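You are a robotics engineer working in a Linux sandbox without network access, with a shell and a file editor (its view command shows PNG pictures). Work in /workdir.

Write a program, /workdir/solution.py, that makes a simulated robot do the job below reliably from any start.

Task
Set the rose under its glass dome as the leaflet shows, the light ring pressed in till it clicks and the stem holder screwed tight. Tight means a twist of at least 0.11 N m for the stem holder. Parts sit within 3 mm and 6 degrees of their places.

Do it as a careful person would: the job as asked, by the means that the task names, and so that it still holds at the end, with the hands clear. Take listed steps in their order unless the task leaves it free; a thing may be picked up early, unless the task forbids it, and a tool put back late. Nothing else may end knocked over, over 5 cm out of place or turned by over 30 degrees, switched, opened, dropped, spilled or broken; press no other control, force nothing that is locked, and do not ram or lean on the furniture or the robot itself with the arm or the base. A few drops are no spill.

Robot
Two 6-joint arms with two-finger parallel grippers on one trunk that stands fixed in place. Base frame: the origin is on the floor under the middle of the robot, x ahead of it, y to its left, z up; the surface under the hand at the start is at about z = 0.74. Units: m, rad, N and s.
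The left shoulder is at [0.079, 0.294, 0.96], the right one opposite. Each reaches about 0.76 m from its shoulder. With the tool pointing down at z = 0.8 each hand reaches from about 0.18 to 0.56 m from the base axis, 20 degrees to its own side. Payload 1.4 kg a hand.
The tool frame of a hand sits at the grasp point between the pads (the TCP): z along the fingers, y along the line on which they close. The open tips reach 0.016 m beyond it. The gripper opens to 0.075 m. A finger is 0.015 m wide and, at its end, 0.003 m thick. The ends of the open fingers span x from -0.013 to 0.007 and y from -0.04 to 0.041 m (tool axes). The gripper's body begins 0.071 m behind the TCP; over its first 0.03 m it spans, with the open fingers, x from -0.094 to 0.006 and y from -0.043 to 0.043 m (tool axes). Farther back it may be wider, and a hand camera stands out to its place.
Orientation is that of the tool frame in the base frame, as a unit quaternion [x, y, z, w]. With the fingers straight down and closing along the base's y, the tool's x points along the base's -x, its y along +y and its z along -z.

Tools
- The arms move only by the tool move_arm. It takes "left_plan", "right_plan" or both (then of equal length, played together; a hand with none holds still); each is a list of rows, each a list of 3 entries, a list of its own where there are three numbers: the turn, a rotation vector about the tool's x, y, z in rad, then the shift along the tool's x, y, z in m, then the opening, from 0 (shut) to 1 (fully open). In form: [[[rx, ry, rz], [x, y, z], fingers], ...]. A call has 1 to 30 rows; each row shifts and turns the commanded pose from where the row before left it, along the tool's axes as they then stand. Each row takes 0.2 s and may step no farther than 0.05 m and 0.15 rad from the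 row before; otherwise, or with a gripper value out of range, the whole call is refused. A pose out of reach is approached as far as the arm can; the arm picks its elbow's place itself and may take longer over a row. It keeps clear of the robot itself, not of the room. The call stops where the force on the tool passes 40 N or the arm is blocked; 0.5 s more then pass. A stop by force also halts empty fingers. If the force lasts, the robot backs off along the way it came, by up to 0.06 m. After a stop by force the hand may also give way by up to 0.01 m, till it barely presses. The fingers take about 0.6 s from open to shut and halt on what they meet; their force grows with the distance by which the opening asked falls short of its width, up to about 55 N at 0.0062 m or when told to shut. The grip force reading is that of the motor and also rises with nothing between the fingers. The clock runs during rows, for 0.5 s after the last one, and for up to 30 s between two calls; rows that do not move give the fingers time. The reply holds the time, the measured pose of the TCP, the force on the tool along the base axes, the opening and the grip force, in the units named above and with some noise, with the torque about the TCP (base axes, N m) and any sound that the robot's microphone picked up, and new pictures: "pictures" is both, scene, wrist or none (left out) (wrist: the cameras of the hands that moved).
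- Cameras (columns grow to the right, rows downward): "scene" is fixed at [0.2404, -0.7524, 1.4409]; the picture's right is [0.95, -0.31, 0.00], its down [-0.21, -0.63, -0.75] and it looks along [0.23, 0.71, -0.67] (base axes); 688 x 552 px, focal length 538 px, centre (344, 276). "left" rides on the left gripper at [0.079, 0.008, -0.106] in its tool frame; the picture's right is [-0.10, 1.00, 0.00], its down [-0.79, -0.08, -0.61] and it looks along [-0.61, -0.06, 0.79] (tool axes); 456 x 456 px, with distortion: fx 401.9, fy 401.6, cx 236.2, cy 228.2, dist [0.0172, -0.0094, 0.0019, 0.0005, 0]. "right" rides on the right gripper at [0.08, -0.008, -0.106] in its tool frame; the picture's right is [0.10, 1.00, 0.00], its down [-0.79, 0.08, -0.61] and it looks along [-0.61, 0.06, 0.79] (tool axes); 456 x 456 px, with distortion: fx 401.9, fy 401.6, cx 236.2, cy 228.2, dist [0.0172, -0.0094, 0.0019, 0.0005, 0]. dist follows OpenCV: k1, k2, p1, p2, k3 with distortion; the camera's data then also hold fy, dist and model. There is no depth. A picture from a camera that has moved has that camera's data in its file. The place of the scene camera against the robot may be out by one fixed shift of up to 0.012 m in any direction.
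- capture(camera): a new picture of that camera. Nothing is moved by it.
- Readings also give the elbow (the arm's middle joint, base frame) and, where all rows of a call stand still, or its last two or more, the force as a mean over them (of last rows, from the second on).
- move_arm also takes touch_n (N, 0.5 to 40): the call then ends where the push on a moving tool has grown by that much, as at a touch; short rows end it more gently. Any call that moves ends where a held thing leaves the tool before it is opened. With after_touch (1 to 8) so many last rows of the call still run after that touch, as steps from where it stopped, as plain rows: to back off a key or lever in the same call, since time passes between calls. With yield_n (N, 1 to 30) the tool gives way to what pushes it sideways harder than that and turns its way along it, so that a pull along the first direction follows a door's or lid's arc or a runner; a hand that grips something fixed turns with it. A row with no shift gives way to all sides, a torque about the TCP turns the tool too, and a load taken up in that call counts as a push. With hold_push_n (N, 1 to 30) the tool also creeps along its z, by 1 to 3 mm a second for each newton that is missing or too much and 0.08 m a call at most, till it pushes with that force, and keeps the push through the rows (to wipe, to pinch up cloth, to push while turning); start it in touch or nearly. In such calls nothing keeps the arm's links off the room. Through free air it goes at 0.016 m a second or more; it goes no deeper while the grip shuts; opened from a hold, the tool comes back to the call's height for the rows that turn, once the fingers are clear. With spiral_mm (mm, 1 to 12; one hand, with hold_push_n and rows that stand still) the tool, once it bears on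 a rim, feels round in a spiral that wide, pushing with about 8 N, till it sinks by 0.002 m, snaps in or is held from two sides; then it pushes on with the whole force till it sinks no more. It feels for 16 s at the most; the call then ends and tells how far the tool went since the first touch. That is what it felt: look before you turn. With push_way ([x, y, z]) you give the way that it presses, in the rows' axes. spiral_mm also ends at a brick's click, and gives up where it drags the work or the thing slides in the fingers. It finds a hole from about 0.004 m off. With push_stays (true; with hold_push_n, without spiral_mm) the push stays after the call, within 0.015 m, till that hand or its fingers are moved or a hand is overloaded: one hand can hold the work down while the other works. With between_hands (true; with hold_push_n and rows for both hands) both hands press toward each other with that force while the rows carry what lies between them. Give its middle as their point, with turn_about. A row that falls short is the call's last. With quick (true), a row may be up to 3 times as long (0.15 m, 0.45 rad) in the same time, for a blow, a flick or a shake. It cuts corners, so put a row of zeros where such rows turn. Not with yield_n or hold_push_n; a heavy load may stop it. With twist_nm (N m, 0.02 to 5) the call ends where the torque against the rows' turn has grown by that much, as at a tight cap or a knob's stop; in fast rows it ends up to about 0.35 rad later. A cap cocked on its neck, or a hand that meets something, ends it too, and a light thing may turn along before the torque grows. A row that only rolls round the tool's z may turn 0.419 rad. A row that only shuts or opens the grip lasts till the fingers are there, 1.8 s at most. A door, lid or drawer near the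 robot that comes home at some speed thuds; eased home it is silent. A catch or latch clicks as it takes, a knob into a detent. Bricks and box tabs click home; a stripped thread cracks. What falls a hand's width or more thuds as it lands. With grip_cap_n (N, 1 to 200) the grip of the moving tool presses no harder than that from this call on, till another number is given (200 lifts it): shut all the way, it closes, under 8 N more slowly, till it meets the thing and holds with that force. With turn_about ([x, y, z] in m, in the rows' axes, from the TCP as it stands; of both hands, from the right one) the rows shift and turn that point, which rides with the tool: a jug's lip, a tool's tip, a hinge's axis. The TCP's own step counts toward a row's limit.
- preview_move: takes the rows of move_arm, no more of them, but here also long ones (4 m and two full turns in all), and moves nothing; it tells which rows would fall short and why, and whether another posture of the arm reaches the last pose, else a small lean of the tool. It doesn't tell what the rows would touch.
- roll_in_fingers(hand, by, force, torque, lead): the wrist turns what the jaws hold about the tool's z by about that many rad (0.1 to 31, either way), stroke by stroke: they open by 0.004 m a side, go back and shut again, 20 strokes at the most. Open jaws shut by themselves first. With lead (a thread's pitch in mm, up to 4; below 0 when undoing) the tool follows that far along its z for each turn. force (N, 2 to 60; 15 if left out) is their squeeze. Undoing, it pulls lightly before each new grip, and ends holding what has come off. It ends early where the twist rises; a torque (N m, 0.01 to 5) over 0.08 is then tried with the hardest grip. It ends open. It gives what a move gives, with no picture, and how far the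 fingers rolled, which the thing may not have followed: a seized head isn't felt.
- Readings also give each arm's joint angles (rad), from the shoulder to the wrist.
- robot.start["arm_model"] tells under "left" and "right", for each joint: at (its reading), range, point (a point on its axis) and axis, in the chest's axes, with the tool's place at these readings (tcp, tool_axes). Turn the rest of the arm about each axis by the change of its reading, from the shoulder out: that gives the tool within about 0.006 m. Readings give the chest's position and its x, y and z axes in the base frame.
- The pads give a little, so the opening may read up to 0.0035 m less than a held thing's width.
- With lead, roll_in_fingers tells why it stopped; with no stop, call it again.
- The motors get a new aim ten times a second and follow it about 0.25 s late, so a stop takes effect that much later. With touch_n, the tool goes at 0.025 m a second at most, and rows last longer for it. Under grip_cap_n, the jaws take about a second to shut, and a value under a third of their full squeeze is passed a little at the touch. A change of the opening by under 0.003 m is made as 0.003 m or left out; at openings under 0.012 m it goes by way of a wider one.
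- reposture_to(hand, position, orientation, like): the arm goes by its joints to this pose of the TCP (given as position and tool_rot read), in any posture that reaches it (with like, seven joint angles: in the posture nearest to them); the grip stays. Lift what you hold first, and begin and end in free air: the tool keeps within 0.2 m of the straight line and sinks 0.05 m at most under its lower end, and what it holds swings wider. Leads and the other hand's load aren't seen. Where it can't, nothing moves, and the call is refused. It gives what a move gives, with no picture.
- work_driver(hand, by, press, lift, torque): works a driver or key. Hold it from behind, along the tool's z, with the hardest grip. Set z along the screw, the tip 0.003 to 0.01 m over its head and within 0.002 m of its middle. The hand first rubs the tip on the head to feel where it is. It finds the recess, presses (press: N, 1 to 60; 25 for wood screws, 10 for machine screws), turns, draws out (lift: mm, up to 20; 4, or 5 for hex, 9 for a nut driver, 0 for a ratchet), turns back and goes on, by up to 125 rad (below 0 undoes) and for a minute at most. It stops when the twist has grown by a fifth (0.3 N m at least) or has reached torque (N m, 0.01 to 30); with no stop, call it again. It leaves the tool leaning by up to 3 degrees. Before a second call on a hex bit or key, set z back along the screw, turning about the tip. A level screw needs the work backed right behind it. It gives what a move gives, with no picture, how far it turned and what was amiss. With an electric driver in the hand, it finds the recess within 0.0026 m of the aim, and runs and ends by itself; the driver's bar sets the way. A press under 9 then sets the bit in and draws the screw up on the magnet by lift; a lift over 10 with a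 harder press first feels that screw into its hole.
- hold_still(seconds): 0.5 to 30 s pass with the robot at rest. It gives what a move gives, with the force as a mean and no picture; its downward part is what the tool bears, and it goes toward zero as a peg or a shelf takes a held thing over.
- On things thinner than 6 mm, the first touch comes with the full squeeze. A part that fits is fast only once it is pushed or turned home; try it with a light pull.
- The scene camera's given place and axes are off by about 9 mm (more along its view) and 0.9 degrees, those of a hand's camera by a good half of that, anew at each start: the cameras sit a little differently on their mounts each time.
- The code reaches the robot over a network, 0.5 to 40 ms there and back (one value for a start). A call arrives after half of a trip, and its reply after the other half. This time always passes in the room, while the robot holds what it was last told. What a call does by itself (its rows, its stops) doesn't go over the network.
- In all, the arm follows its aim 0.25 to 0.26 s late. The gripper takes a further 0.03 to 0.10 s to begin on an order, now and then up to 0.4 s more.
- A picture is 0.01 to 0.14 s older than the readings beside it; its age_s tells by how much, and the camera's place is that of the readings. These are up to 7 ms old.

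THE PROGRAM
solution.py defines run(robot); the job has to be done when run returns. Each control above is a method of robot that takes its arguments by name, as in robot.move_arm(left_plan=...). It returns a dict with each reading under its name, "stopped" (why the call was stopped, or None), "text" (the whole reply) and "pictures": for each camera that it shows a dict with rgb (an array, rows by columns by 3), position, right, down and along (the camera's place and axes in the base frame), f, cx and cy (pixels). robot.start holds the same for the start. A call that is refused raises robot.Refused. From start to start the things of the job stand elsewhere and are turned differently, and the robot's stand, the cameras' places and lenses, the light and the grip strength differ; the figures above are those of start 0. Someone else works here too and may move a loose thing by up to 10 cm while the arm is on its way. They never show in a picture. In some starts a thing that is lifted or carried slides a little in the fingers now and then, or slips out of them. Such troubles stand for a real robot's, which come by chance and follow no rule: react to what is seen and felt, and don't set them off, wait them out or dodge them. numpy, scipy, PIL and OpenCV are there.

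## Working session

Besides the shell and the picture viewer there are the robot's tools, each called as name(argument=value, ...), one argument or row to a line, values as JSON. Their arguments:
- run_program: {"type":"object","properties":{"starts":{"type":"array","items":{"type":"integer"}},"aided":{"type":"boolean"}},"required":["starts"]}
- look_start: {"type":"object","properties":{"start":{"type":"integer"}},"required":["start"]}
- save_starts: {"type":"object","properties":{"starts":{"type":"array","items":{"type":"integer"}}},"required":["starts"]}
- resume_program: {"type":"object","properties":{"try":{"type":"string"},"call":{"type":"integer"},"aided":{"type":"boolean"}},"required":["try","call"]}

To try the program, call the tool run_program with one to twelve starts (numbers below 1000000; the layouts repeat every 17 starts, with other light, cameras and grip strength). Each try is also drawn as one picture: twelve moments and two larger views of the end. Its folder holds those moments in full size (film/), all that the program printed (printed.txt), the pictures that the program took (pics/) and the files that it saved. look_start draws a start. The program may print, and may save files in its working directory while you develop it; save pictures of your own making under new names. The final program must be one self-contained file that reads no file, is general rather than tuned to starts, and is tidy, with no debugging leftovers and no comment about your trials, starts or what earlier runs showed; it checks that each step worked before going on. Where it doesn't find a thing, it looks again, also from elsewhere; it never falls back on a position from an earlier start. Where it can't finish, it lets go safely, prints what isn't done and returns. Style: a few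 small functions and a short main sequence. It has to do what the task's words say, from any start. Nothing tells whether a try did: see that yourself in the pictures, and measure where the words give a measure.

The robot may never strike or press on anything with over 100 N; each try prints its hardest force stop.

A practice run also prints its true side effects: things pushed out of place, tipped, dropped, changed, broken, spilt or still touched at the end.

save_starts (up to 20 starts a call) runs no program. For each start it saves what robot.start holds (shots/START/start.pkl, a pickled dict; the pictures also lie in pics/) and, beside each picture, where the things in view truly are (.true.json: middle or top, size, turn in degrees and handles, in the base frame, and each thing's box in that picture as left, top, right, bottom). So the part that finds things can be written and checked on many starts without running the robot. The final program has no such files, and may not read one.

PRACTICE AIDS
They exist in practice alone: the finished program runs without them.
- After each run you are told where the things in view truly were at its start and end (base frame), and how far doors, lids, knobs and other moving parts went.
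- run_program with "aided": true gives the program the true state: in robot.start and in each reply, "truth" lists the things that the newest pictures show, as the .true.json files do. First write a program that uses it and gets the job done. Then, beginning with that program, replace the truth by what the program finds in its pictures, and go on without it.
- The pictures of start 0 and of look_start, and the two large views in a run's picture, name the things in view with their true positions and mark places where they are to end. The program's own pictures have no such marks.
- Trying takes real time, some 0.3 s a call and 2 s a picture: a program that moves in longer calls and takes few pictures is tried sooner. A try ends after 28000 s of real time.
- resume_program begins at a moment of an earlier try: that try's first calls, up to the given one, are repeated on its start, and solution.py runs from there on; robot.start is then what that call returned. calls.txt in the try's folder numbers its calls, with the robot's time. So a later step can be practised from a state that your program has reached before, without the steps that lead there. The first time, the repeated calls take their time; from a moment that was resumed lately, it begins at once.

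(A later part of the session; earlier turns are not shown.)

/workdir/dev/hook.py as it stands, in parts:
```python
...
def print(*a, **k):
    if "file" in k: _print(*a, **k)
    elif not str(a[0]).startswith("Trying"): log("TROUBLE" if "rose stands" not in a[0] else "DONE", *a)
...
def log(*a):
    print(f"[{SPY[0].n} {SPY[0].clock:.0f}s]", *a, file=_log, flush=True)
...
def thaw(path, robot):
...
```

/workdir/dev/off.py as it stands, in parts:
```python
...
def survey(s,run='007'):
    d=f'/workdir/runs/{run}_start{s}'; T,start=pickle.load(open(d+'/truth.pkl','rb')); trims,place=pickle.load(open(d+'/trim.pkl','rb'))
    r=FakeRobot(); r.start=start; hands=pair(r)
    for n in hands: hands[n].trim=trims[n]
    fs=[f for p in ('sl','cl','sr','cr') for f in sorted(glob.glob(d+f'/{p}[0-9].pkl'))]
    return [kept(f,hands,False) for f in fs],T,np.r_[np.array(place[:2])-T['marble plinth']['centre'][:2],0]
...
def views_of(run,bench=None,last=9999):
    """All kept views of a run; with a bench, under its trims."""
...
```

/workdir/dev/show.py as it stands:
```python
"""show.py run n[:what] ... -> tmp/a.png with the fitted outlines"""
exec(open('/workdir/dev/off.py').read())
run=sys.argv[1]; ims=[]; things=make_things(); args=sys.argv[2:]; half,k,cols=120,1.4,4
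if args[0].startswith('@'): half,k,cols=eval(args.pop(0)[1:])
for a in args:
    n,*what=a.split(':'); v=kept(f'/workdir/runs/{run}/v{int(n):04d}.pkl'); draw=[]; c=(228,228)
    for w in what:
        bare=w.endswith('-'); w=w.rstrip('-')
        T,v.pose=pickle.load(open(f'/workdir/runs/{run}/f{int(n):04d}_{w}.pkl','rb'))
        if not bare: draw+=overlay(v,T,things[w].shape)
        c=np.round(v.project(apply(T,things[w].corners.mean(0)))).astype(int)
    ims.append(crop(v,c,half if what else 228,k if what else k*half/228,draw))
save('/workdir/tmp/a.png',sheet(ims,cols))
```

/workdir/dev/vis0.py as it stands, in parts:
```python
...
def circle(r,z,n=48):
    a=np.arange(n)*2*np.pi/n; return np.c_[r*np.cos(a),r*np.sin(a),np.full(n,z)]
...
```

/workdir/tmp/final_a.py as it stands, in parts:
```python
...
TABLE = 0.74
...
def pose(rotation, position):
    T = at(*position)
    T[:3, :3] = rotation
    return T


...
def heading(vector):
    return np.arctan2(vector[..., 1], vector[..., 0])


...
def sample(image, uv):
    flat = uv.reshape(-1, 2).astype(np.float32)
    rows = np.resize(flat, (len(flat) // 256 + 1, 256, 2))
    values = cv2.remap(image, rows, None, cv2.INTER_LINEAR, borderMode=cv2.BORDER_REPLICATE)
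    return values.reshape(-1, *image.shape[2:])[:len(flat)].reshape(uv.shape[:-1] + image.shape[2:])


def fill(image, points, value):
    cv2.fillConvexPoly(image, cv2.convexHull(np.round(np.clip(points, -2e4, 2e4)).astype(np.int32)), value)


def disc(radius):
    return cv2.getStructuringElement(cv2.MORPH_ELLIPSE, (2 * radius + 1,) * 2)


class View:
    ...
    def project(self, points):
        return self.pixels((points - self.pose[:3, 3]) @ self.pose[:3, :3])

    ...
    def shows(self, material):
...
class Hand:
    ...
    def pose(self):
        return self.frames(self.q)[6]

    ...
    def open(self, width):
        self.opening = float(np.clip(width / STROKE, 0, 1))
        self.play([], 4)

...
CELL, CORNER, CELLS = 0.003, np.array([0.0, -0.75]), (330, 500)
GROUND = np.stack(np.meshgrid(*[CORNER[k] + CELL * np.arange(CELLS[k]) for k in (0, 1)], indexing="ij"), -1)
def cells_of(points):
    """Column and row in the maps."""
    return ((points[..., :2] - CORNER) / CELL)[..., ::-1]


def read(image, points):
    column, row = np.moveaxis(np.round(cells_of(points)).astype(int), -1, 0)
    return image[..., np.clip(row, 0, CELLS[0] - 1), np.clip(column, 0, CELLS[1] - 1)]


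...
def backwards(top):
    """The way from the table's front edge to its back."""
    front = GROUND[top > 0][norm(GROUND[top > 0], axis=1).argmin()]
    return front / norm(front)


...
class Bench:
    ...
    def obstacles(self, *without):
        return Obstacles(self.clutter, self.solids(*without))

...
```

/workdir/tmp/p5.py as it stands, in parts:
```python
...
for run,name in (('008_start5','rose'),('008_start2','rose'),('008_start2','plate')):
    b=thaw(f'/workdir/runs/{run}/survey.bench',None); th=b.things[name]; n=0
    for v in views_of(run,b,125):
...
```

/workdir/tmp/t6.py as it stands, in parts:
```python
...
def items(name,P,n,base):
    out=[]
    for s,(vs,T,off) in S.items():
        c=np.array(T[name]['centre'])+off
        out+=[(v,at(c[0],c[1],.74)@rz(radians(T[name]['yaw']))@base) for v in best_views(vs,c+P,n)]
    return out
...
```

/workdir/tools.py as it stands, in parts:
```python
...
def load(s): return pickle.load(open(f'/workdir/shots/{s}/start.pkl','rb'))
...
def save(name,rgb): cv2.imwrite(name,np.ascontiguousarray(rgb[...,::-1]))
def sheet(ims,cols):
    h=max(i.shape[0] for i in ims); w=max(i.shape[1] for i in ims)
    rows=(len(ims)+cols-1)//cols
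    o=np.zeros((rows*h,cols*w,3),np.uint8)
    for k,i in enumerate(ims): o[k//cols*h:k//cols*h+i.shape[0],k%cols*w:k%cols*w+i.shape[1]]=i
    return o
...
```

```bash
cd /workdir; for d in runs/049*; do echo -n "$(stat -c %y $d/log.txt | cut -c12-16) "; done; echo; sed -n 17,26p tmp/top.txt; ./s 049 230
```

```text
12:07 11:52 12:06 12:03 12:09 12:06 12:07 12:05 11:49 12:10 11:47 12:04 
    3 root      20   0       0      0      0 S   0.0   0.0   0:00.00 pool_work+
    4 root       0 -20       0      0      0 I   0.0   0.0   0:00.00 kworker/R+
11:41:43
%Cpu(s): 92.9 us,  7.1 sy,  0.0 ni,  0.0 id,  0.0 wa,  0.0 hi,  0.0 si,  0.0 st 
12189 agent     20   0  597868 215232  49836 R  93.7   5.3   0:03.06 python3.13
12172 agent     20   0  623536 241984  50164 R  49.3   5.9   0:09.32 python3.13
12197 agent     20   0  598948 216328  49816 R  44.4   5.3   0:03.56 python3.13
12137 agent     20   0   18908  15356   8760 S   4.9   0.4   0:00.77 python3.13
12140 agent     20   0  700120 318668  50780 S   4.9   7.8   0:17.11 python3.13
    1 root      10 -10   81716  26680   9952 S   0.0   0.7   3:41.62 process_a+
== 049_start10
103 226s AGAIN the plinth is not in the fingers
879 1150s AGAIN the rose does not sit right
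1264 1601s END ring=-00 y128 t0 z24-37 moss=-00 y177 t0 z24-48 holder=-00 y304 t0 z48-82 sprig=-1-0 y179 t0 z59-74 rose=02 y65 t5 z60-149 dome=-01 y20 t0 z21-186 plate=-1-56 y0 t0 z29-56
== 049_start11
453 654s !! move_arm None {} left hand out of reach approached as far as the arm can: row 5 row 5: joint 6 at its end 1 is at the shoulder; short by 0.001 m and 0.07 rad
453 654s AGAIN out of the left arms reach
457 660s !! move_arm None {} left hand out of reach approached as far as the arm can: row 2 row 2: joint 6 at its end 1 is at the shoulder; short by 0.001 m and 0.087 rad
457 660s AGAIN out of the left arms reach
461 666s !! move_arm None {} left hand out of reach approached as far as the arm can: row 2 row 2: joint 6 at its end 1 is at the shoulder; short by 0.002 m and 0.087 rad
461 666s AGAIN out of the left arms reach
465 671s !! move_arm None {} left hand out of reach approached as far as the arm can: row 2 row 2: joint 6 at its end 1 is at the shoulder; short by 0.002 m and 0.087 rad
465 671s AGAIN out of the left arms reach
469 677s !! move_arm None {} left hand out of reach approached as far as the arm can: row 2 row 2: joint 6 at its end 1 is at the shoulder; short by 0.001 m and 0.087 rad
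469 677s AGAIN out of the left arms reach
473 682s !! move_arm None {} left hand out of reach approached as far as the arm can: row 2 row 2: joint 6 at its end 1 is at the shoulder; short by 0.001 m and 0.087 rad
473 682s AGAIN out of the left arms reach
477 688s !! move_arm None {} left hand out of reach approached as far as the arm can: row 2 row 2: joint 6 at its end 1 is at the shoulder; short by 0.001 m and 0.087 rad
477 688s AGAIN out of the left arms reach
481 693s !! move_arm None {} left hand out of reach approached as far as the arm can: row 2 row 2: joint 6 at its end 1 is at the shoulder; short by 0.001 m and 0.087 rad
481 693s AGAIN out of the left arms reach
483 696s TROUBLE Giving up: the holder could not be put in its place
487 708s TROUBLE Not done: holder sprig rose dome plate
488 708s END ring=0-0 y334 t0 z24-37 moss=-0-1 y83 t0 z24-48 holder=0-0 y88 t0 z52-86 sprig=-127276 y269 t0 z0-15 rose=-218-128 y316 t90 z0-43 dome=18616 y295 t0 z0-165 plate=53-208 y359 t0 z12-39
== 049_start12
1240 1614s END ring=00 y113 t0 z24-37 moss=11 y306 t0 z24-48 holder=00 y359 t0 z48-82 sprig=11 y176 t0 z59-74 rose=11 y244 t0 z62-147 dome=00 y1 t0 z21-186 plate=1-56 y1 t0 z29-56
== 049_start13
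266 410s AGAIN left hand: the held thing left the tool
833 1116s AGAIN the rose is not in the fingers
905 1263s AGAIN the rose is not where it should be
970 1357s AGAIN out of the left arms reach
975 1364s !! move_arm None {} left hand out of reach approached as far as the arm can: row 4 row 4: joint 4 at its end 1 is at the shoulder; short by 0.006 m and 0.0 rad
975 1364s AGAIN out of the left arms reach
979 1369s !! move_arm None {} left hand out of reach approached as far as the arm can: row 4 row 4: joint 4 at its end 1 is at the shoulder; short by 0.009 m and 0.0 rad
979 1369s AGAIN out of the left arms reach
1023 1434s AGAIN the rose is not where it was seen
1069 1541s TROUBLE Giving up: the rose could not be put in its place
1072 1551s TROUBLE Not done: rose dome plate
1073 1551s END ring=00 y133 t0 z24-37 moss=00 y73 t0 z24-48 holder=00 y84 t0 z48-82 sprig=1-1 y179 t0 z59-74 rose=158-127 y44 t180 z0-85 dome=-181150 y58 t0 z0-165 plate=-37245 y113 t0 z12-39
== 049_start14
793 1111s AGAIN the rose is not where it was seen
1167 1501s AGAIN the dome did not go in
1387 1744s END ring=00 y278 t0 z24-37 moss=11 y103 t0 z24-48 holder=00 y93 t0 z48-82 sprig=-1-2 y1 t24 z63-104 rose=-0-3 y96 t5 z60-149 dome=-11 y237 t0 z21-186 plate=0-56 y0 t0 z29-56
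== 049_start15
151 273s AGAIN the ring is not where it was seen
1187 1601s END ring=00 y89 t0 z24-37 moss=-10 y351 t0 z24-48 holder=00 y348 t0 z48-82 sprig=-11 y179 t0 z59-74 rose=-21 y32 t2 z61-148 dome=01 y261 t0 z21-186 plate=0-56 y0 t0 z29-56
== 049_start16
241 374s AGAIN the moss is not where it was seen
752 1030s AGAIN the sprig is not in the fingers
836 1177s AGAIN right hand: the held thing left the tool
1266 1710s END ring=00 y199 t0 z24-37 moss=0-1 y123 t0 z24-48 holder=00 y89 t0 z48-82 sprig=0-1 y358 t0 z59-74 rose=02 y111 t4 z60-149 dome=10 y318 t0 z21-186 plate=0-56 y0 t0 z29-56
== 049_start22
785 1110s AGAIN the rose is not where it was seen
1119 1491s END ring=00 y134 t0 z24-37 moss=-0-1 y330 t0 z24-48 holder=00 y169 t0 z48-82 sprig=00 y181 t0 z59-74 rose=-0-1 y128 t0 z62-147 dome=00 y248 t0 z21-186 plate=0-57 y1 t0 z29-56
== 049_start23
267 448s AGAIN left hand: the held thing left the tool
352 693s Error ll| placebench part| ~~~~~^^^^^^^^^^^^^| File "solution.py" line 1713 in place| goal = invbench.plinth.pose @ bringbench part bench.plinth.poseNone @ HANDLINGpart.name.seat| ~~~~~^^^^^^^^^^^^^^^^^^^^^^^^^^^^^^^^^^^^
353 693s END ring=00 y61 t0 z24-37 moss=-5249 y316 t90 z-7-44 holder=-73238 y24 t105 z-6-28 sprig=104221 y233 t0 z0-15 rose=25373 y71 t90 z0-43 dome=362-136 y130 t0 z0-165 plate=176-245 y323 t0 z12-39
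== 049_start7
163 292s AGAIN left hand: the held thing left the tool
814 1126s AGAIN the sprig does not sit right
1177 1560s AGAIN the plate is not in the fingers
1294 1665s AGAIN the plate does not sit right
1339 1738s AGAIN right hand: the held thing left the tool
1348 1754s AGAIN the plate is not where it was seen
1428 1991s Error ll| placebench part| ~~~~~^^^^^^^^^^^^^| File "solution.py" line 1713 in place| goal = invbench.plinth.pose @ bringbench part bench.plinth.poseNone @ HANDLINGpart.name.seat| ~~~~~^^^^^^^^^^^^^^^^^^^^^^^^^^^^^^^^^^
1429 1991s END ring=00 y303 t0 z24-37 moss=-0-1 y155 t0 z24-48 holder=00 y246 t0 z48-82 sprig=-0-1 y181 t0 z59-74 rose=-1-2 y114 t4 z60-149 dome=01 y279 t0 z21-186 plate=-57-85 y7 t90 z0-3
== 049_start8
143 297s !! move_arm None {heard: thud thud} 
241 587s Error t in parts if not part.done| ~~~~~~~^^^^^^^^^^^^^^^^^^^^^^^^^^^^^^^^^^^^^^^^^^^^^^^^^^^^^^^^^^^^^^^| File "solution.py" line 1925 in persist| _persistbench step thing| ~~~~~~~~^^^^^^^^^^^^^^^^^^^^| File "solution.py
242 587s END ring=-1267 y283 t0 z0-13 moss=25478 y111 t0 z0-24 holder=-62539 y290 t105 z-6-28 sprig=-91310 y87 t0 z0-15 rose=-25182 y76 t90 z0-43 dome=303288 y228 t0 z0-165 plate=239181 y330 t0 z12-39
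== 049_start9
90 219s AGAIN the plinth is not where it was seen
1081 1456s AGAIN no way to move the plate
1097 1478s TROUBLE Giving up: the plate could not be put in its place
1102 1495s TROUBLE Not done: plate
1103 1495s END ring=-00 y333 t0 z24-37 moss=-01 y106 t0 z24-48 holder=-00 y87 t0 z48-82 sprig=-00 y179 t0 z59-74 rose=21 y0 t5 z60-149 dome=-1-0 y240 t0 z21-186 plate=-163324 y100 t0 z12-39
```

```bash
cd /workdir && ./r 049_start8 70 160 170 | head -20; ./t 049_start8 120 145 | cut -c1-70 | tail -22; cat > tmp/map.py <<'E'
exec(open('/workdir/dev/off.py').read())
ims=[]
for a in sys.argv[1:]:
    b=thaw(f'/workdir/runs/{a}.bench',None)
    h=b.obstacles().layers[0]
    im=np.zeros(CELLS+(3,),np.uint8); im[b.top>0]=(200,170,130); im[h>0]=np.clip((h[h>0,None]-TABLE)*np.array([900,500,1400])+40,0,255)
    for n,t in b.things.items():
        if t.known: cv2.circle(im,tuple(np.round(cells_of(t.pose[:3,3])).astype(int).tolist()),2,(255,255,0),-1)
    ims.append(np.ascontiguousarray(im[::-1,::-1]))
save('/workdir/tmp/a.png',sheet(ims,3))
E
python tmp/map.py 049_start8/survey 049_start8/plinth 049_start10/survey 049_start22/survey 049_start9/survey 049_start9/dome
```

```text
93  plinth:00300/11 dome:10300/0 ring:-1-1300/0 moss:-10300/0 sprig:-1-2300/0 rose:-1-2300/0 holder:-20271/0 plate:1-1300/0 rose b:1-2300/0
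93  frozen survey
98  plan plinth left 70 0.0 0.36 -0.05 True
103  v103 l plinth: -0.1 0.2 2.1 0.2 -0.1 0.1 n=364 s=0.89 w=0.78
117  grip plinth w 5.2 F 49.7 off -0.2 -0 -1.2 -0 -0.1 -0.2
122  plan plinth left 70 0.0 0.36 -0.05 True
125  v125 l plinth in hand: -0.2 0.2 -0.1 0.2 0.3 -0.5 n=235 s=0.78 w=0.55
143  !! move_arm None {heard: thud thud}
145  frozen plinth
131 3.0 -0.1 0.9 11.4 -0.2 0.4 0.2 1. -1.8 -9.3
132 2.8 -0.4 1.2 10.4 -0.1 0.5 0.2 -0.6 0.7 -9.8
133 2.6 -0.4 0.9 8.4 0. 0.4 0.2 -0.5 0.4 -9.1
134 2.1 -0.3 1. 7.6 0. 0.4 0.2 -3.6 2.3 -5.9
135 1.9 -0.4 0.6 7.2 0.2 0.4 0. -4. 3. -5.1
136 1.8 0.1 0.8 6.7 0.3 0.3 0. -3.8 2.3 -2. 
137 1.7 -0. 0.7 6.5 0.3 0.3 0. -1.6 0.8 -1.6
138 1.6 -0.3 0.7 5.6 0.6 0.2 -0.1 -4.7 2.1 0.6
139 1.4 -0.3 0.7 5.5 0.7 0.3 -0. -4.4 1.3 2.2
140 1.4 -0.3 0.7 5.1 0.7 0.2 -0.1 -3.9 1.1 2. 
141 1.3 -0.1 0.9 4.6 0.9 0.3 -0.1 -4.3 1.5 4.5
```

```bash
cd /workdir && python - <<'E'
from PIL import Image
import glob
fs=sorted(glob.glob('runs/049_start8/film/*')); print([f.split('/')[-1] for f in fs])
a=[Image.open(f).convert('RGB').resize((516,414)) for f in (fs[0],fs[5],fs[6])]
o=Image.new('RGB',(516*3,414))
for i,x in enumerate(a): o.paste(x,(516*i,0))
o.save('tmp/b.png')
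E
```

```text
['00_0s.png', '01_26s.png', '02_57s.png', '03_83s.png', '04_110s.png', '05_148s.png', '06_192s.png', '07_258s.png', '08_328s.png', '09_413s.png', '10_516s.png', '11_587s.png']
```

View /workdir/tmp/a.png

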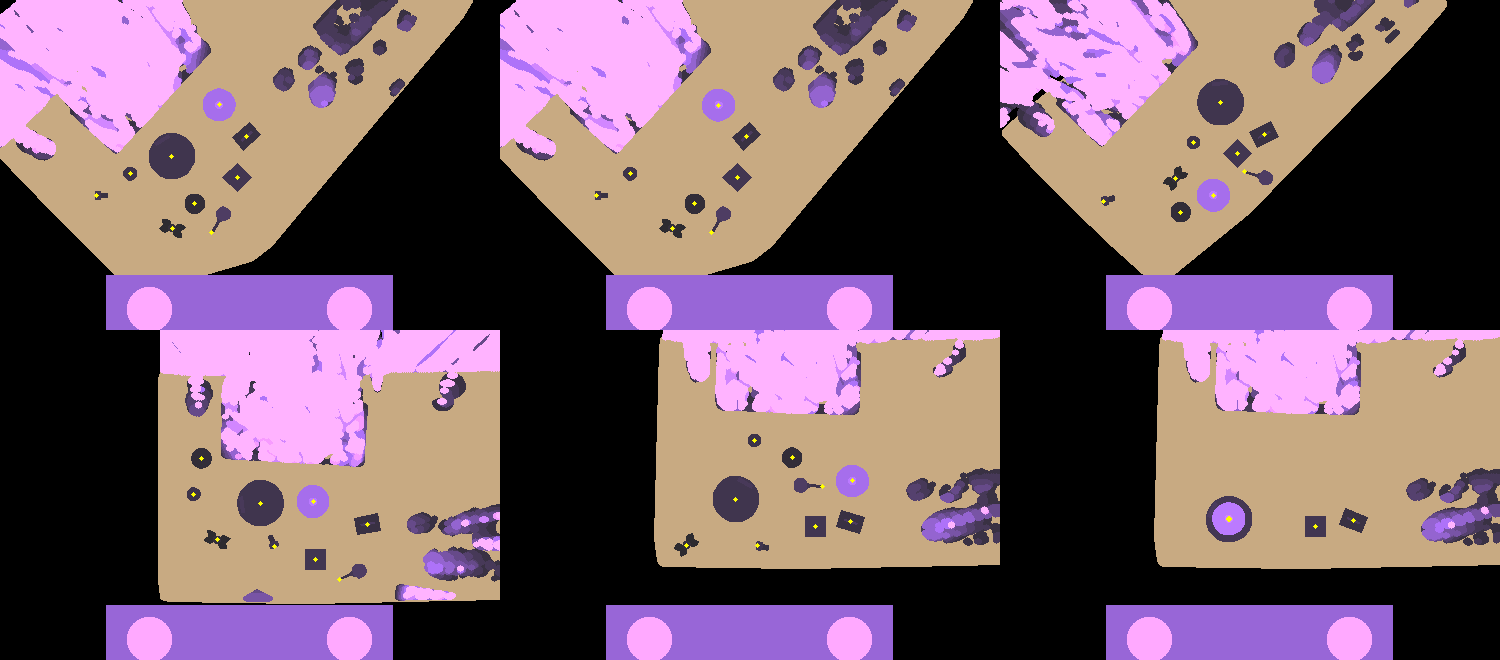

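View /workdir/runs/049_start8/film/07_258s.png

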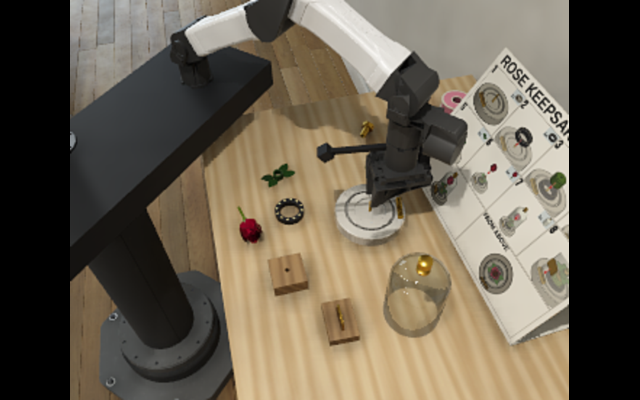

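```bash
cd /workdir && cat > tmp/tt.py <<'E'
exec(open('/workdir/dev/off.py').read())
ims=[]; data={}
for run in sorted(glob.glob('/workdir/runs/049_*')+glob.glob('/workdir/runs/048_*')):
    run=run.split('/')[-1]
    b=thaw(f'/workdir/runs/{run}/survey.bench',None); n=int([l for l in open(f'/workdir/runs/{run}/log.txt') if 'frozen survey' in l][0][1:].split()[0])
    vs=views_of(run,b,n)
    G=np.dstack([GROUND,np.full(CELLS,TABLE)]); uv=[v.project(G) for v in vs]
    yes=sum(sample(v.shows('table')*v.clear,u).astype(float) for v,u in zip(vs,uv)); seen=sum(sample(v.clear,u).astype(float) for v,u in zip(vs,uv))
    data[run]=(yes,seen,b.top)
    im=cv2.applyColorMap((255*yes/np.maximum(seen,1)).astype(np.uint8),cv2.COLORMAP_VIRIDIS)[...,::-1].copy(); im[seen==0]=0
    cv2.drawContours(im,cv2.findContours(b.top.astype(np.uint8),0,1)[0],-1,(255,0,0),1)
    im=cv2.resize(np.ascontiguousarray(im[::-1,::-1]),None,fx=.78,fy=.78,interpolation=cv2.INTER_AREA); cv2.putText(im,run[9:],(5,20),0,.7,(255,255,255),2); ims.append(im)
pickle.dump(data,open('/workdir/tmp/votes.pkl','wb'))
save('/workdir/tmp/a.png',sheet(ims,4))
E
time python tmp/tt.py
```

```text
real	0m12.870s
user	0m11.426s
sys	0m2.136s
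```

View /workdir/tmp/a.png

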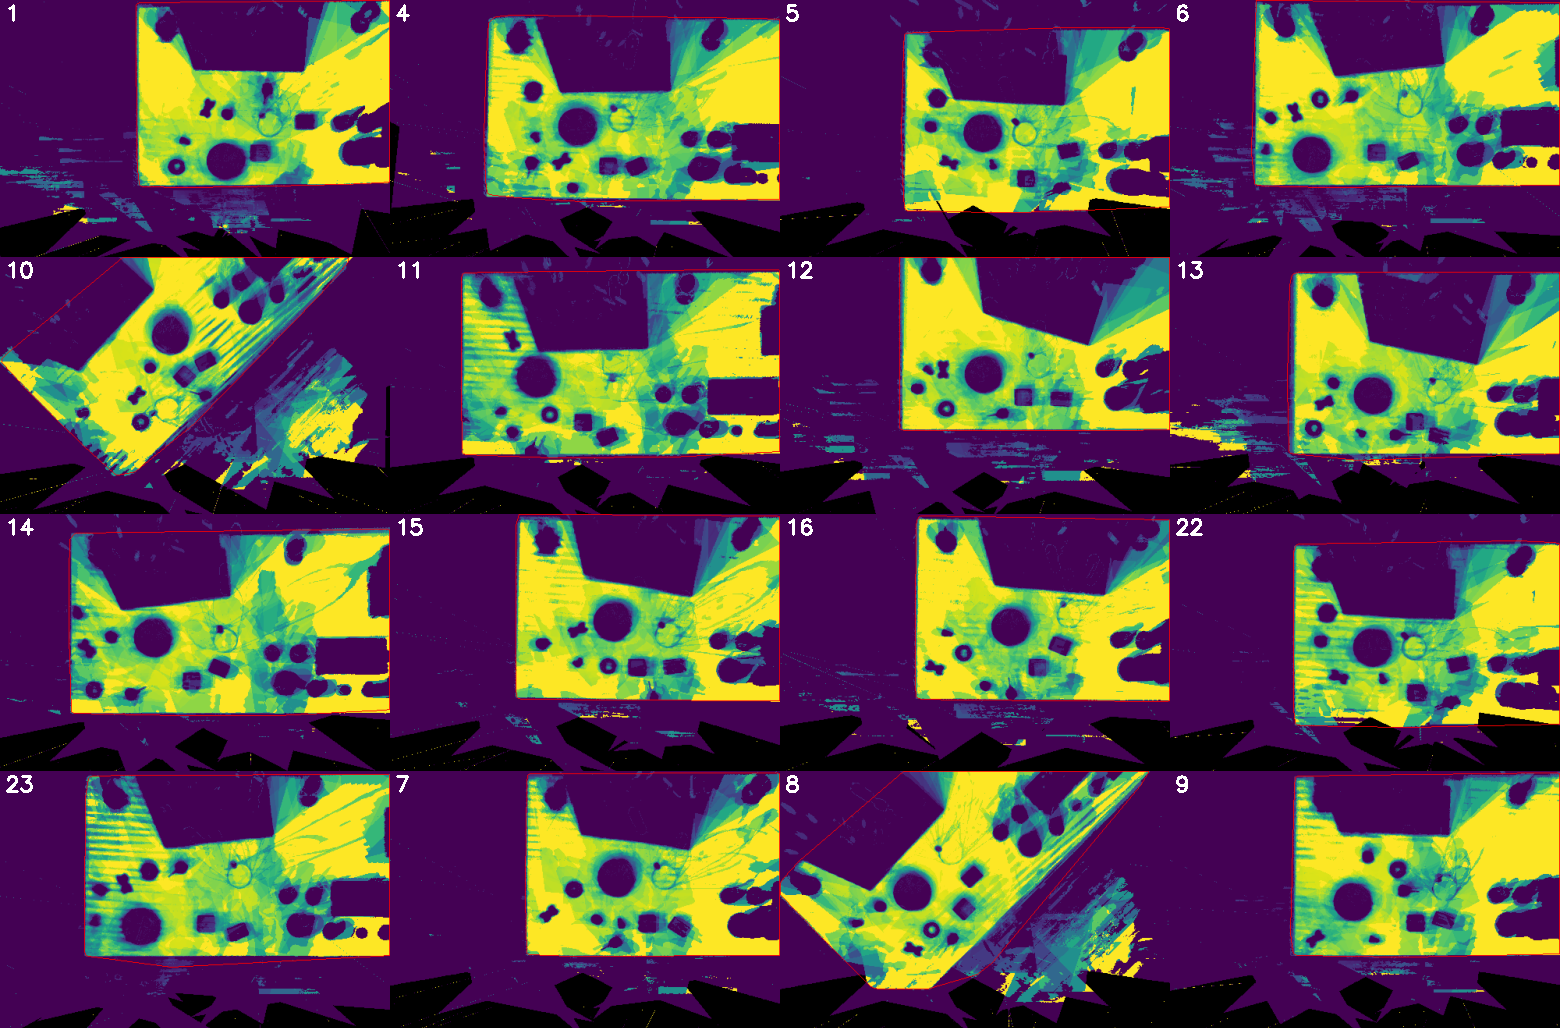

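```bash
cd /workdir && cat > tmp/tt2.py <<'E'
exec(open('/workdir/dev/off.py').read())
ims=[]
for run,(yes,seen,old) in pickle.load(open('/workdir/tmp/votes.pkl','rb')).items():
    out=[]
    for th in (.3,.4,.5):
        bare = cv2.morphologyEx((yes > th*seen).astype(np.uint8), cv2.MORPH_OPEN, disc(4))
        _, labels, stats, _ = cv2.connectedComponentsWithStats(bare)
        top = np.zeros(CELLS, np.uint8); fill(top, np.argwhere(labels == 1 + stats[1:, 4].argmax())[:, ::-1], 1)
        near=(norm(GROUND-(.3,0),axis=-1)<.45)
        out.append('%5d %5d %4.0f'%((top*(1-old)*near).sum(),(old*(1-top)*near).sum(),np.degrees(heading(backwards(top)))))
    print(run,' | '.join(out),' old %.0f'%np.degrees(heading(backwards(old))))
E
python tmp/tt2.py
```

```text
048_start1    10   436    0 |     1   527    0 |     0   742    0  old 0
048_start4    35   792    0 |    29   874    0 |    22  1392    0  old 0
048_start5    64   503    0 |    64   626    0 |    49   647    0  old 0
048_start6     0   754    0 |     0   762    0 |     0  1503    0  old 1
049_start10     0  1212   45 |     0  1454   38 |     0  2595   38  old 39
049_start11     0   181    0 |     0   948    0 |     0  1602    0  old 0
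049_start12     0   375    0 |     0   524    0 |     0   799    0  old 0
049_start13     0  1893    0 |     0  2169    0 |     0  2488    0  old 0
049_start14     0   667    0 |     0   667    0 |     0  1505    0  old 0
049_start15    15   268   -6 |    10   297   -7 |     2   381    0  old 0
049_start16     0   376    0 |     0   508    0 |     0   552    0  old 0
049_start22     0   245    0 |     0   268    0 |     0  1360   -8  old 0
049_start23     0  2514    0 |     0  2710    0 |     0  3189    0  old 1
049_start7    40   272    0 |    38   292    0 |     1   356    0  old 0
049_start8    39  4633   41 |     1  4925   46 |     0  5345   44  old 19
049_start9     0   647    0 |     0   745    0 |     0   911    0  old -8
```

```bash
cd /workdir && ./r 049_start7 1150 1350 135 | grep -v " line \| plinth:" | head -50
```

```text
1150  down 0.2 -1.7 0.2 -0.4 0.1 0.1 -0.9 -1.5 -0.9 T:-0-1 y279 t1 z21-187
1160  v1156 l dome part: 0.7 0.4 -1.3 -0 -0 -0.1 n=337 s=0.66 w=1.00
1160  v1160 l dome part: 0.7 0.4 -1.3 -0 -0 -0.1 n=337 s=0.66 w=1.00
1160  SAT dome 0.8 0.2 -1.3 -0 0 44.9 True T:-0-1 y279 t0 z21-186
1160  frozen dome
1160  plan plate right 1 54.0 0.37 -0.01 True
1170  v1170 r plate: 0.2 -0.5 -0.3 -0.3 0.2 0 n=197 s=0.86 w=0.68
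1177  grip plate w 0.0 F 43.1 off 11.8 0 7.8 -0.3 0.1 0.2
1177  AGAIN the plate is not in the fingers
1182  plan plate right 1 54.0 0.37 -0.01 True
1187  v1187 r plate: -0.6 -1.3 -0.3 0 -0.1 0.2 n=191 s=0.84 w=0.67
1193  grip plate w 39.1 F 14.5 off 8.1 0 8.6 -0.1 -0.8 0.6
1196  plan plate right 1 54.0 0.37 -0.01 True
1201  v1201 r plate in hand: -0.4 3.2 0.7 4.9 0.9 0.2 n=133 s=0.95 w=0.95
1219  v1215 r plate part: -0.2 -0.8 0.6 3.7 0.9 -0 n=146 s=0.90 w=0.86
1219  v1219 l plate part: -0.2 -0.8 0.6 3.7 0.9 -0 n=146 s=0.90 w=0.86
1219  miss -1.8 -2 25.1 3.8 0.4 0.7 T:-2-59 y0 t2 z55-82
1243  down -0.3 3 4.6 0.6 0.7 -0.1 -1.2 -2.7 8.3 T:-0-55 y359 t15 z36-63
1288  down -1.3 2.9 2.8 1.3 1.1 0.1 -2.6 -4.7 10.1 T:1-56 y0 t20 z37-63
1294  v1293 r plate part: 1 4.7 5.5 -0 0 0 n=76 s=0.49 w=0.97
1294  v1294 l plate part: 1 4.7 5.5 -0 0 0 n=76 s=0.49 w=0.97
1294  SAT plate 2 4.4 5.5 -0 0 0 False T:2-54 y1 t23 z36-63
1294  AGAIN the plate does not sit right
1299  plan plate right 1 54.0 0.37 -0.01 True
1313  v1310 r plate part: 0 -0.1 -0.1 -0 0 -0 n=82 s=0.43 w=0.99
1313  v1313 l plate part: 0 -0.1 -0.1 -0 0 -0 n=82 s=0.43 w=0.99
1333  grip plate w 39.3 F 14.9 off -2.5 0 -0.9 0.1 -0.5 -0
1336  plan plate right 1 54.0 0.37 -0.01 True
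1339  AGAIN stopped in row 6 right hand: the held thing left the tool
1341  plan plate right 1 54.0 0.37 -0.01 True
1348  v1348 r plate: 2.7 -4.1 -0.3 -0.2 0.2 0.1 n=94 s=0.41 w=0.68
1348  AGAIN the plate is not where it was seen
```

```bash
cd /workdir && ./t 049_start7 1168 1193 | cut -c1-70; ./t 049_start7 1220 1245 | cut -c1-70 | tail -14; python dev/show.py 049_start7 @150,1.6,3 1170:plate 1201:plate 1219:plate; for d in runs/049_* runs/048_*; do n=$(basename $d); ./r $n 0 9999 200 | awk -v n=$n '/ grip /{ if ($9*$9+$11*$11>9) print n, $0}' ; done
```

```text
1175 3.0 -3.2 -0.3 16. -0.3 1. 0.3 -0.7 -0.1 1.2
1176 3.0 -3.4 -0.5 11.5 -0.3 1.5 0.2 -1.3 -0.8 1.7
1191 3.0 -3. -0.1 16.6 -0.2 0.8 0.1 -0.3 0.1 0.9
1192 3.0 -4.4 -0.2 10.4 -0.1 1.6 0.1 -0.3 -0.5 1.6
1229 1.0 -0.1 0.4 1.8 -0.7 0.2 -0.3 -0.6 -0.8 0.8
1230 1.0 0.3 -0.1 0. -0.8 0.3 -0.4 0.1 -1.1 1.3
1232 1.0 0.5 0.3 10.5 -0.7 0.3 -0.4 -0.5 -0.5 0.4
1233 1.0 0.6 0.8 9.2 -0.7 0.2 -0.3 -0.7 -0.7 -0.5
1234 1.0 0.6 0. 8.3 -0.8 0.2 -0.4 1. 0.3 0.9
1235 1.0 0.7 -0.3 7.2 -0.7 0.3 -0.5 -0.2 0.5 -0.2
1236 1.0 0.7 -0.4 6.9 -0.7 0.3 -0.5 -0.1 -0.8 1.6
1237 1.0 0.8 0. 6.7 -0.7 0.3 -0.5 -0.6 0.3 2.8
1238 1.0 0.6 0.3 6.1 -0.3 0.4 -0.4 -0.3 -0.2 3. 
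1239 1.0 0.3 1.5 5.6 -0.1 0.4 -0.4 0. -1.3 4.7
1240 1.0 0.1 1.8 5.4 -0. 0.4 -0.2 -0.7 -0.3 5.3
1241 1.0 0.1 1.8 5.4 0.1 0.6 -0.2 0.4 -1.1 5. 
1242 1.0 -0.1 2.3 5. 0.2 0.5 -0.2 -0.9 -2.2 7. 
1243 1.0 -0.4 2.5 4.5 0.5 0.8 -0.1 -1.2 -2.7 8.3
049_start10 103  grip plinth w 0.0 F 39.3 off 9.7 0 15.2 -0.2 -0.2 0.2
049_start10 431  grip holder w 13.3 F 26.0 off -3.6 0 4.7 0.6 -0.2 0.3
049_start11 350  grip holder w 13.2 F 27.7 off -3.2 -0 -0.3 0.1 -1.8 0.4
049_start12 100  grip plinth w 5.3 F 53.9 off -2.2 0 -2.3 -0.2 -0.3 -0.2
049_start13 306  grip moss w 36.7 F 7.6 off -1.5 -0 -3.2 -0.2 -0.1 0.2
049_start15 357  grip holder w 13.0 F 29.9 off 2.1 0 -2.4 -0.3 0.3 -0
049_start15 409  grip holder w 13.0 F 30.0 off -3.1 0 -0.5 0.4 -2.1 -0.9
049_start16 885  grip sprig w 20.1 F 1.0 off 3.7 0 -0.4 0.1 0.4 -0
049_start7 1177  grip plate w 0.0 F 43.1 off 11.8 0 7.8 -0.3 0.1 0.2
049_start7 1193  grip plate w 39.1 F 14.5 off 8.1 0 8.6 -0.1 -0.8 0.6
049_start9 179  grip ring w 56.3 F 11.9 off 2.9 -0 -0.8 -0 0.6 0.1
049_start9 294  grip moss w 36.7 F 6.5 off 3.2 0 -1.2 0.2 0.9 -0.2
048_start1 282  grip moss w 36.3 F 7.2 off 2.5 0 -1.7 0.3 0.3 -0
048_start1 758  grip sprig w 19.9 F 1.2 off 3.9 0 -1.1 0.1 0.2 0.2
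048_start1 935  grip rose w 34.3 F 4.6 off 2.9 0 -1.5 -0.2 0.4 -0.3
048_start4 400  grip holder w 13.0 F 31.2 off -4 -0 -0.1 0.1 -1.9 0.7
048_start4 428  grip holder w 13.0 F 30.9 off -3.5 -0 2.3 0.4 -1.4 0.5
```

```bash
cd /workdir && for a in "049_start23 240 275" "049_start13 255 280" "049_start7 150 175" "049_start16 740 760" "049_start16 825 845"; do set -- $a; echo == $1; ./r $1 $2 $3 120 | head -7; done; echo; ./r 049_start13 790 1030 135 | grep -v " line \| plinth:" | head -44
```

```text
== 049_start23
242  plan moss left 1 0.0 0.35 0.14 True
249  v249 l moss: 1.2 -1.8 2.6 0.1 -0 0.9 n=118 s=1.00 w=0.99
264  grip moss w 36.3 F 7.8 off 0.1 0 -0.7 -0.3 0.1 -0.2
266  plan moss left 1 0.0 0.35 0.14 True
267  AGAIN stopped in row 9 left hand: the held thing left the tool
== 049_start13
265  grip moss w 37.0 F 7.4 off -0.8 -0 -0.6 -0.1 0.1 -0.2
266  AGAIN stopped in row 4 left hand: the held thing left the tool
277  plan moss left 2 15.0 0.41 -0.06 True
== 049_start7
160  grip ring w 57.0 F 14.2 off -0.1 0 -1.4 -0.4 -0 0
162  plan ring left 3 25.0 0.36 0.05 True
163  AGAIN stopped in row 9 left hand: the held thing left the tool
174  plan ring left 1 0.0 0.36 0.05 True
== 049_start16
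745  grip sprig w 20.1 F 1.1 off 1.2 0 0.4 0.3 0.6 0.1
748  v748 r sprig in hand: -1.6 4 3.9 -1.5 2.5 -2.9 n=20 s=0.13 w=0.84
748  plan sprig right 67 25.0 0.47 -0.12 True
752  v752 r sprig in hand: 0 0 0 -0 0 -0 n=0 s=0.00 w=0.79
752  AGAIN the sprig is not in the fingers
== 049_start16
829  v829 r plinth: 0.2 0.7 -0.4 0.2 -0 0.1 n=316 s=0.72 w=0.54
829  line 0.1 0.48 0.1
836  AGAIN stopped in row 1 right hand: the held thing left the tool
843  v843 r sprig in hand: -1 -0.3 1.4 1.9 -5.7 -4.4 n=139 s=0.94 w=0.71

790  down -1.5 -0.3 0.3 0 -0.1 -0.4 0 -0.5 0.6 T:1-1 y179 t2 z59-77
795  v794 l sprig part: 0.2 0.9 -0.6 -0 0 -0.5 n=189 s=0.64 w=0.99
795  v795 r sprig part: 0.2 0.9 -0.6 -0 0 -0.5 n=189 s=0.64 w=0.99
795  SAT sprig 0.3 -0.8 -0.6 -0 0 179.5 True T:1-1 y179 t0 z59-74
795  frozen sprig
802  plan rose right 9 74.0 0.4 -0.06 True
809  v809 r rose: -7.3 6.3 0.4 0 -0 -3.8 n=159 s=0.78 w=1.00
827  grip rose w 36.5 F 3.1 off 0.3 -0 -1.9 -0 -0.1 -0.3
830  plan rose right 9 74.0 0.4 -0.06 True
833  AGAIN the rose is not in the fingers
863  plan rose right 3 55.0 0.4 -0.06 True
869  v869 r rose: -1.9 4.4 -2.8 0.1 -0 3.4 n=110 s=0.69 w=0.99
885  grip rose w 34.1 F 6.1 off -0 -0 -0.9 -0.2 0.7 0.5
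888  plan rose right 3 55.0 0.4 -0.06 True
892  v892 r rose in hand: -1.4 1.4 1.7 -0.4 -0.1 9.6 n=63 s=0.64 w=0.64
905  v902 l rose part: -2.4 -4.4 -1.8 -0 -0 -0.3 n=16 s=0.15 w=0.64
905  v905 l rose part: -2.4 -4.4 -1.8 -0 -0 -0.3 n=16 s=0.15 w=0.64
905  AGAIN the rose is not where it should be
914  v914 r rose in hand: -5.5 1.5 0.8 0.3 -0.6 5 n=67 s=0.67 w=0.65
945  plan rose left 3 55.0 0.41 -0.06 True
952  v952 l rose: -1.5 0.8 2.1 -0 -0 0 n=119 s=0.72 w=0.99
965  grip rose w 34.2 F 5.9 off 0.5 0 -0.4 0 0.1 -0.1
966  plan rose left 3 55.0 0.41 -0.06 True
970  v970 l rose in hand: 1.6 2 -0.8 -0.7 -0.8 -14.9 n=81 s=0.69 w=0.81
970  AGAIN out of the left arms reach
973  plan rose left 3 55.0 0.41 -0.06 True
975  !! move_arm None {} left hand out of reach approached as far as the arm can: row 4 row 4: joint 4 at its end 1 is at the shoulder;
975  AGAIN out of the left arms reach
977  plan rose left 3 55.0 0.41 -0.06 True
979  !! move_arm None {} left hand out of reach approached as far as the arm can: row 4 row 4: joint 4 at its end 1 is at the shoulder;
979  AGAIN out of the left arms reach
986  v986 l rose in hand: 9 14.4 -5.1 3.1 2.6 15.4 n=71 s=0.54 w=0.85
1013  plan rose right 7 62.0 0.41 -0.06 True
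1023  v1023 r rose: -0.3 -0.6 -1.3 -0 -0 -0.5 n=65 s=0.33 w=0.99
1023  AGAIN the rose is not where it was seen
```

```bash
cd /workdir && python dev/show.py 049_start13 @150,1.25,4 809:rose 869:rose 892:rose 902:rose 905:rose 914:rose 970:rose 986:rose; python - <<'E'
import pickle,glob
for f in sorted(glob.glob('/workdir/runs/049_start13/v*.pkl')):
    n=int(f[-8:-4])
    if 805<n<1030:
        t=pickle.load(open(f,'rb'))['truth']['rose head']; print(n,t['centre'],t['yaw'],t['tilt'],end=' | ')
E
```

```text
809 [0.301, -0.143, 0.761] -179.0 90 | 839 [0.281, -0.124, 0.782] -147.0 180 | 841 [0.281, -0.124, 0.782] -147.0 180 | 847 [0.281, -0.124, 0.782] -147.0 180 | 853 [0.281, -0.124, 0.782] -147.0 180 | 859 [0.281, -0.124, 0.782] -147.0 180 | 863 [0.281, -0.124, 0.782] -147.0 180 | 869 [0.281, -0.124, 0.782] -147.0 180 | 892 [0.383, -0.051, 0.896] -126.0 90 | 899 [0.385, -0.047, 0.899] -135.0 90 | 902 [0.385, -0.046, 0.9] -135.0 90 | 905 [0.385, -0.046, 0.9] -135.0 90 | 914 [0.36, 0.188, 0.799] -166.0 173 | 936 [0.349, 0.198, 0.782] -170.0 180 | 939 [0.349, 0.198, 0.782] -170.0 180 | 945 [0.349, 0.198, 0.782] -170.0 180 | 952 [0.349, 0.198, 0.782] -170.0 180 | 970 [0.381, -0.071, 0.898] 116.0 90 | 986 [0.351, 0.15, 0.806] -157.0 166 | 1007 [0.343, 0.133, 0.782] -170.0 180 | 1013 [0.343, 0.133, 0.782] -170.0 180 | 1023 [0.343, 0.133, 0.782] -170.0 180 | 1029 [0.343, 0.133, 0.782] -170.0 180 | 
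```

View /workdir/tmp/a.png

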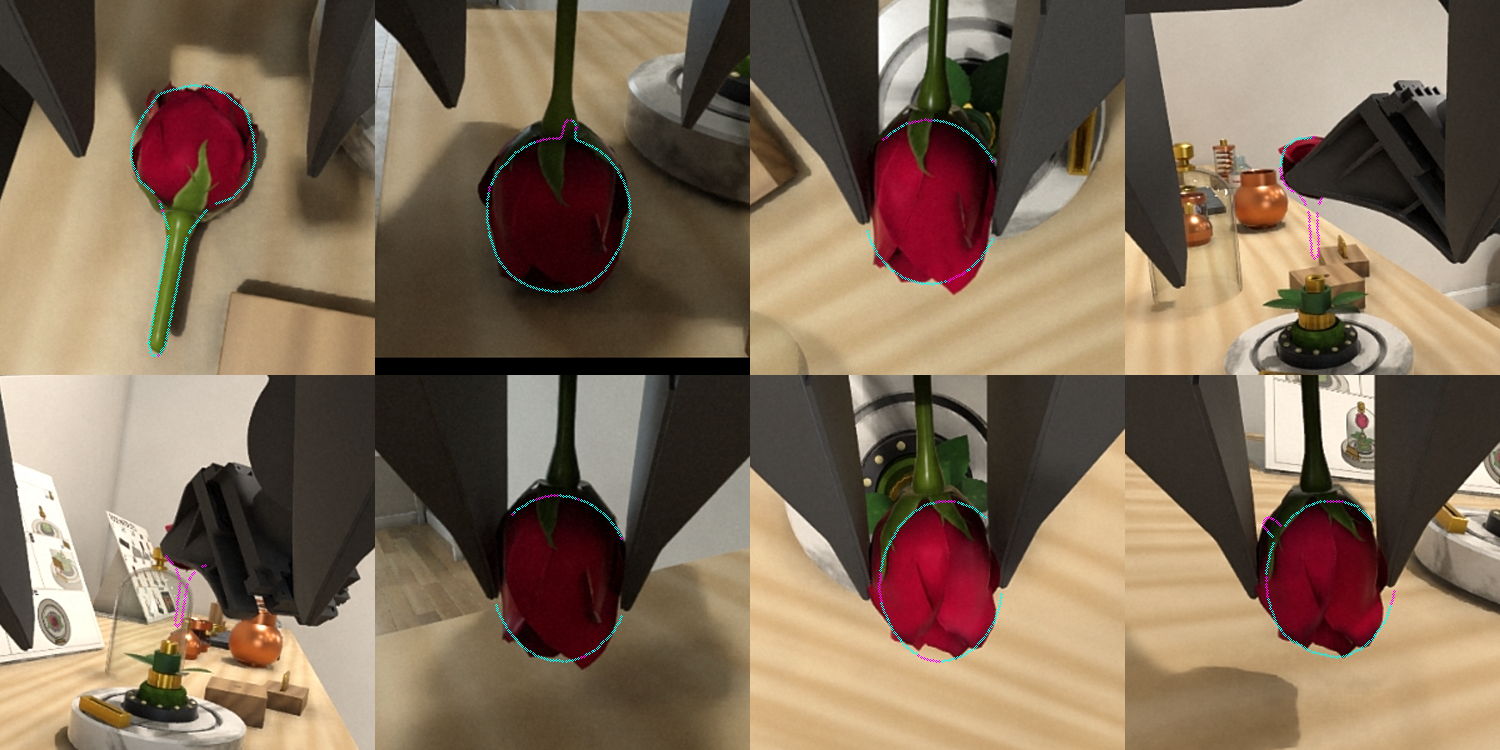

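```bash
cd /workdir && ./r 049_start14 770 1300 135 | grep -v " line \| plinth:" | head -40; echo; ./r 049_start10 850 885 135 | grep -v " line \| plinth:" | head; grep -h "grip rose" runs/04[89]*/log.txt | cut -d' ' -f5-11 | tr '\n' ';'
```

```text
774  down 1.4 -0.6 0.4 -0.4 -0 0.3 0.6 -1 1 T:00 y359 t4 z59-79
778  v777 l sprig part: 0.7 -1.2 -0.6 0 0 -0.9 n=153 s=0.56 w=0.99
778  v778 r sprig part: 0.7 -1.2 -0.6 0 0 -0.9 n=153 s=0.56 w=0.99
778  SAT sprig 1.2 -0.6 -0.6 0 -0 179.1 True T:00 y359 t0 z59-74
778  frozen sprig
785  plan rose left 6 56.0 0.42 0.12 True
793  v793 l rose: -4.3 -15.2 4.1 0 -0 -3.2 n=108 s=0.54 w=1.00
793  AGAIN the rose is not where it was seen
803  plan rose left 6 56.0 0.42 0.12 True
811  v811 l rose: -0.2 -1 3.1 0 0 -0 n=158 s=0.79 w=1.00
826  grip rose w 37.1 F 4.1 off 0.3 -0 -0.4 -0.1 -0 0.1
827  plan rose left 6 56.0 0.42 0.12 True
831  v831 l rose in hand: 2.5 -1.7 -0.8 -0.6 -1.9 8.6 n=162 s=0.78 w=0.90
843  v839 r rose part: -2.9 2.8 4.8 1.3 0.7 -2.4 n=93 s=0.72 w=0.65
843  v843 r rose part: -2.9 2.8 4.8 1.3 0.7 -2.4 n=93 s=0.72 w=0.65
843  miss -4 1.1 41.7 1.1 1.1 -2.5 T:-30 y97 t2 z102-189
868  v868 l rose in hand: 0.7 -1.4 -4.5 -1 -0.6 9.3 n=154 s=0.74 w=0.87
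874  v870 r rose part: -0.5 1.3 3.7 0.8 0.9 -2.1 n=61 s=0.50 w=0.64
874  v874 r rose part: -0.5 1.3 3.7 0.8 0.9 -2.1 n=61 s=0.50 w=0.64
874  started -0.1 -0.1 11.9 -0.1 -0.1 6.9 T:01 y99 t2 z73-159
884  down -1.9 0.1 0.3 0 0.6 -0.1 -0.6 0.6 1.6 T:-11 y92 t1 z61-148
891  v888 r rose part: -0.2 -0.1 -0.3 3.6 -0.9 1.9 n=122 s=0.70 w=0.93
891  v891 r rose part: -0.2 -0.1 -0.3 3.6 -0.9 1.9 n=122 s=0.70 w=0.93
891  v888 r sprig part: -0.4 1.7 -0.1 -0 0 0.1 n=112 s=0.67 w=0.99
891  v891 r sprig part: -0.4 1.7 -0.1 -0 0 0.1 n=112 s=0.67 w=0.99
891  sprig again -0.1 0.6 58.3 0 -0 179.2 True T:00 y359 t0 z59-74
891  SAT rose -0.1 -0.2 -0.3 3.6 0.9 17 True T:1-3 y92 t5 z60-149
891  frozen rose
898  plan dome right 3 50.0 0.42 0.12 True
905  v905 r dome: 0.1 -0 -4 0.2 0.1 1.5 n=129 s=0.78 w=0.50
919  grip dome w 21.2 F 56.1 off 0.6 0 -0.3 -0 -0.6 0.1
923  plan dome right 3 50.0 0.42 0.12 True
927  v927 r dome in hand: 6.2 4 -1.4 0.6 -1.9 -0.2 n=105 s=0.65 w=0.49
975  v970 l dome part: -8.5 -0.4 -1.5 -1.2 1.7 0 n=220 s=0.63 w=0.64
975  v975 l dome part: -8.5 -0.4 -1.5 -1.2 1.7 0 n=220 s=0.63 w=0.64
975  miss -8.4 8.5 63.1 1.1 2.4 0.1 T:-7-4 y239 t3 z83-254
1006  v1002 l dome part: 0.5 -0.5 1.7 -0.5 -1 -0.1 n=234 s=0.49 w=0.87
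1006  v1006 l dome part: 0.5 -0.5 1.7 -0.5 -1 -0.1 n=234 s=0.49 w=0.87
1006  miss 1.1 -0.3 18.1 -0.9 -0.8 -0.2 T:-11 y239 t0 z39-205
1022  down 8 0.2 11.9 -0.1 -1.3 0.2 1.7 1.2 2 T:01 y239 t3 z30-203

857  v857 l rose in hand: 2.7 -0.6 -2.6 0.8 0.4 3.6 n=130 s=0.62 w=0.93
861  v859 r rose part: -3.6 -2.9 2 0.1 -0.7 0.9 n=48 s=0.52 w=0.59
861  v861 r rose part: -3.6 -2.9 2 0.1 -0.7 0.9 n=48 s=0.52 w=0.59
861  started -4.2 -0.7 13.6 0 -0.4 4.8 T:-0-2 y84 t1 z75-161
872  down -4.1 0.1 0.2 -0.2 -0.3 -0.1 -0.2 0.3 0.6 T:-0-2 y79 t2 z62-148
879  v877 r rose part: 0 -4.3 -0.6 -0.5 -0.2 -5.5 n=115 s=0.71 w=0.99
879  v879 r rose part: 0 -4.3 -0.6 -0.5 -0.2 -5.5 n=115 s=0.71 w=0.99
879  v877 r sprig part: -0.1 -3.2 -0.1 -0 -0 5.4 n=48 s=0.32 w=0.99
879  v879 r sprig part: -0.1 -3.2 -0.1 -0 -0 5.4 n=48 s=0.32 w=0.99
879  sprig again 0 -3.7 58.7 -0.1 -0 4.6 False T:-1-0 y179 t0 z59-74
grip rose w 35.5 F 4.8 off;grip rose w 34.3 F 4.6 off;grip rose w 33.9 F 5.7 off;grip rose w 35.3 F 5.4 off;grip rose w 35.0 F 4.6 off;grip rose w 34.0 F 4.0 off;grip rose w 37.1 F 3.1 off;grip rose w 35.0 F 5.6 off;grip rose w 36.5 F 3.1 off;grip rose w 34.1 F 6.1 off;grip rose w 34.2 F 5.9 off;grip rose w 37.1 F 4.1 off;grip rose w 35.4 F 4.3 off;grip rose w 34.6 F 4.9 off;grip rose w 34.2 F 6.1 off;grip rose w 33.8 F 6.6 off;grip rose w 35.0 F 6.7 off;grip rose w 34.7 F 4.6 off;
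```

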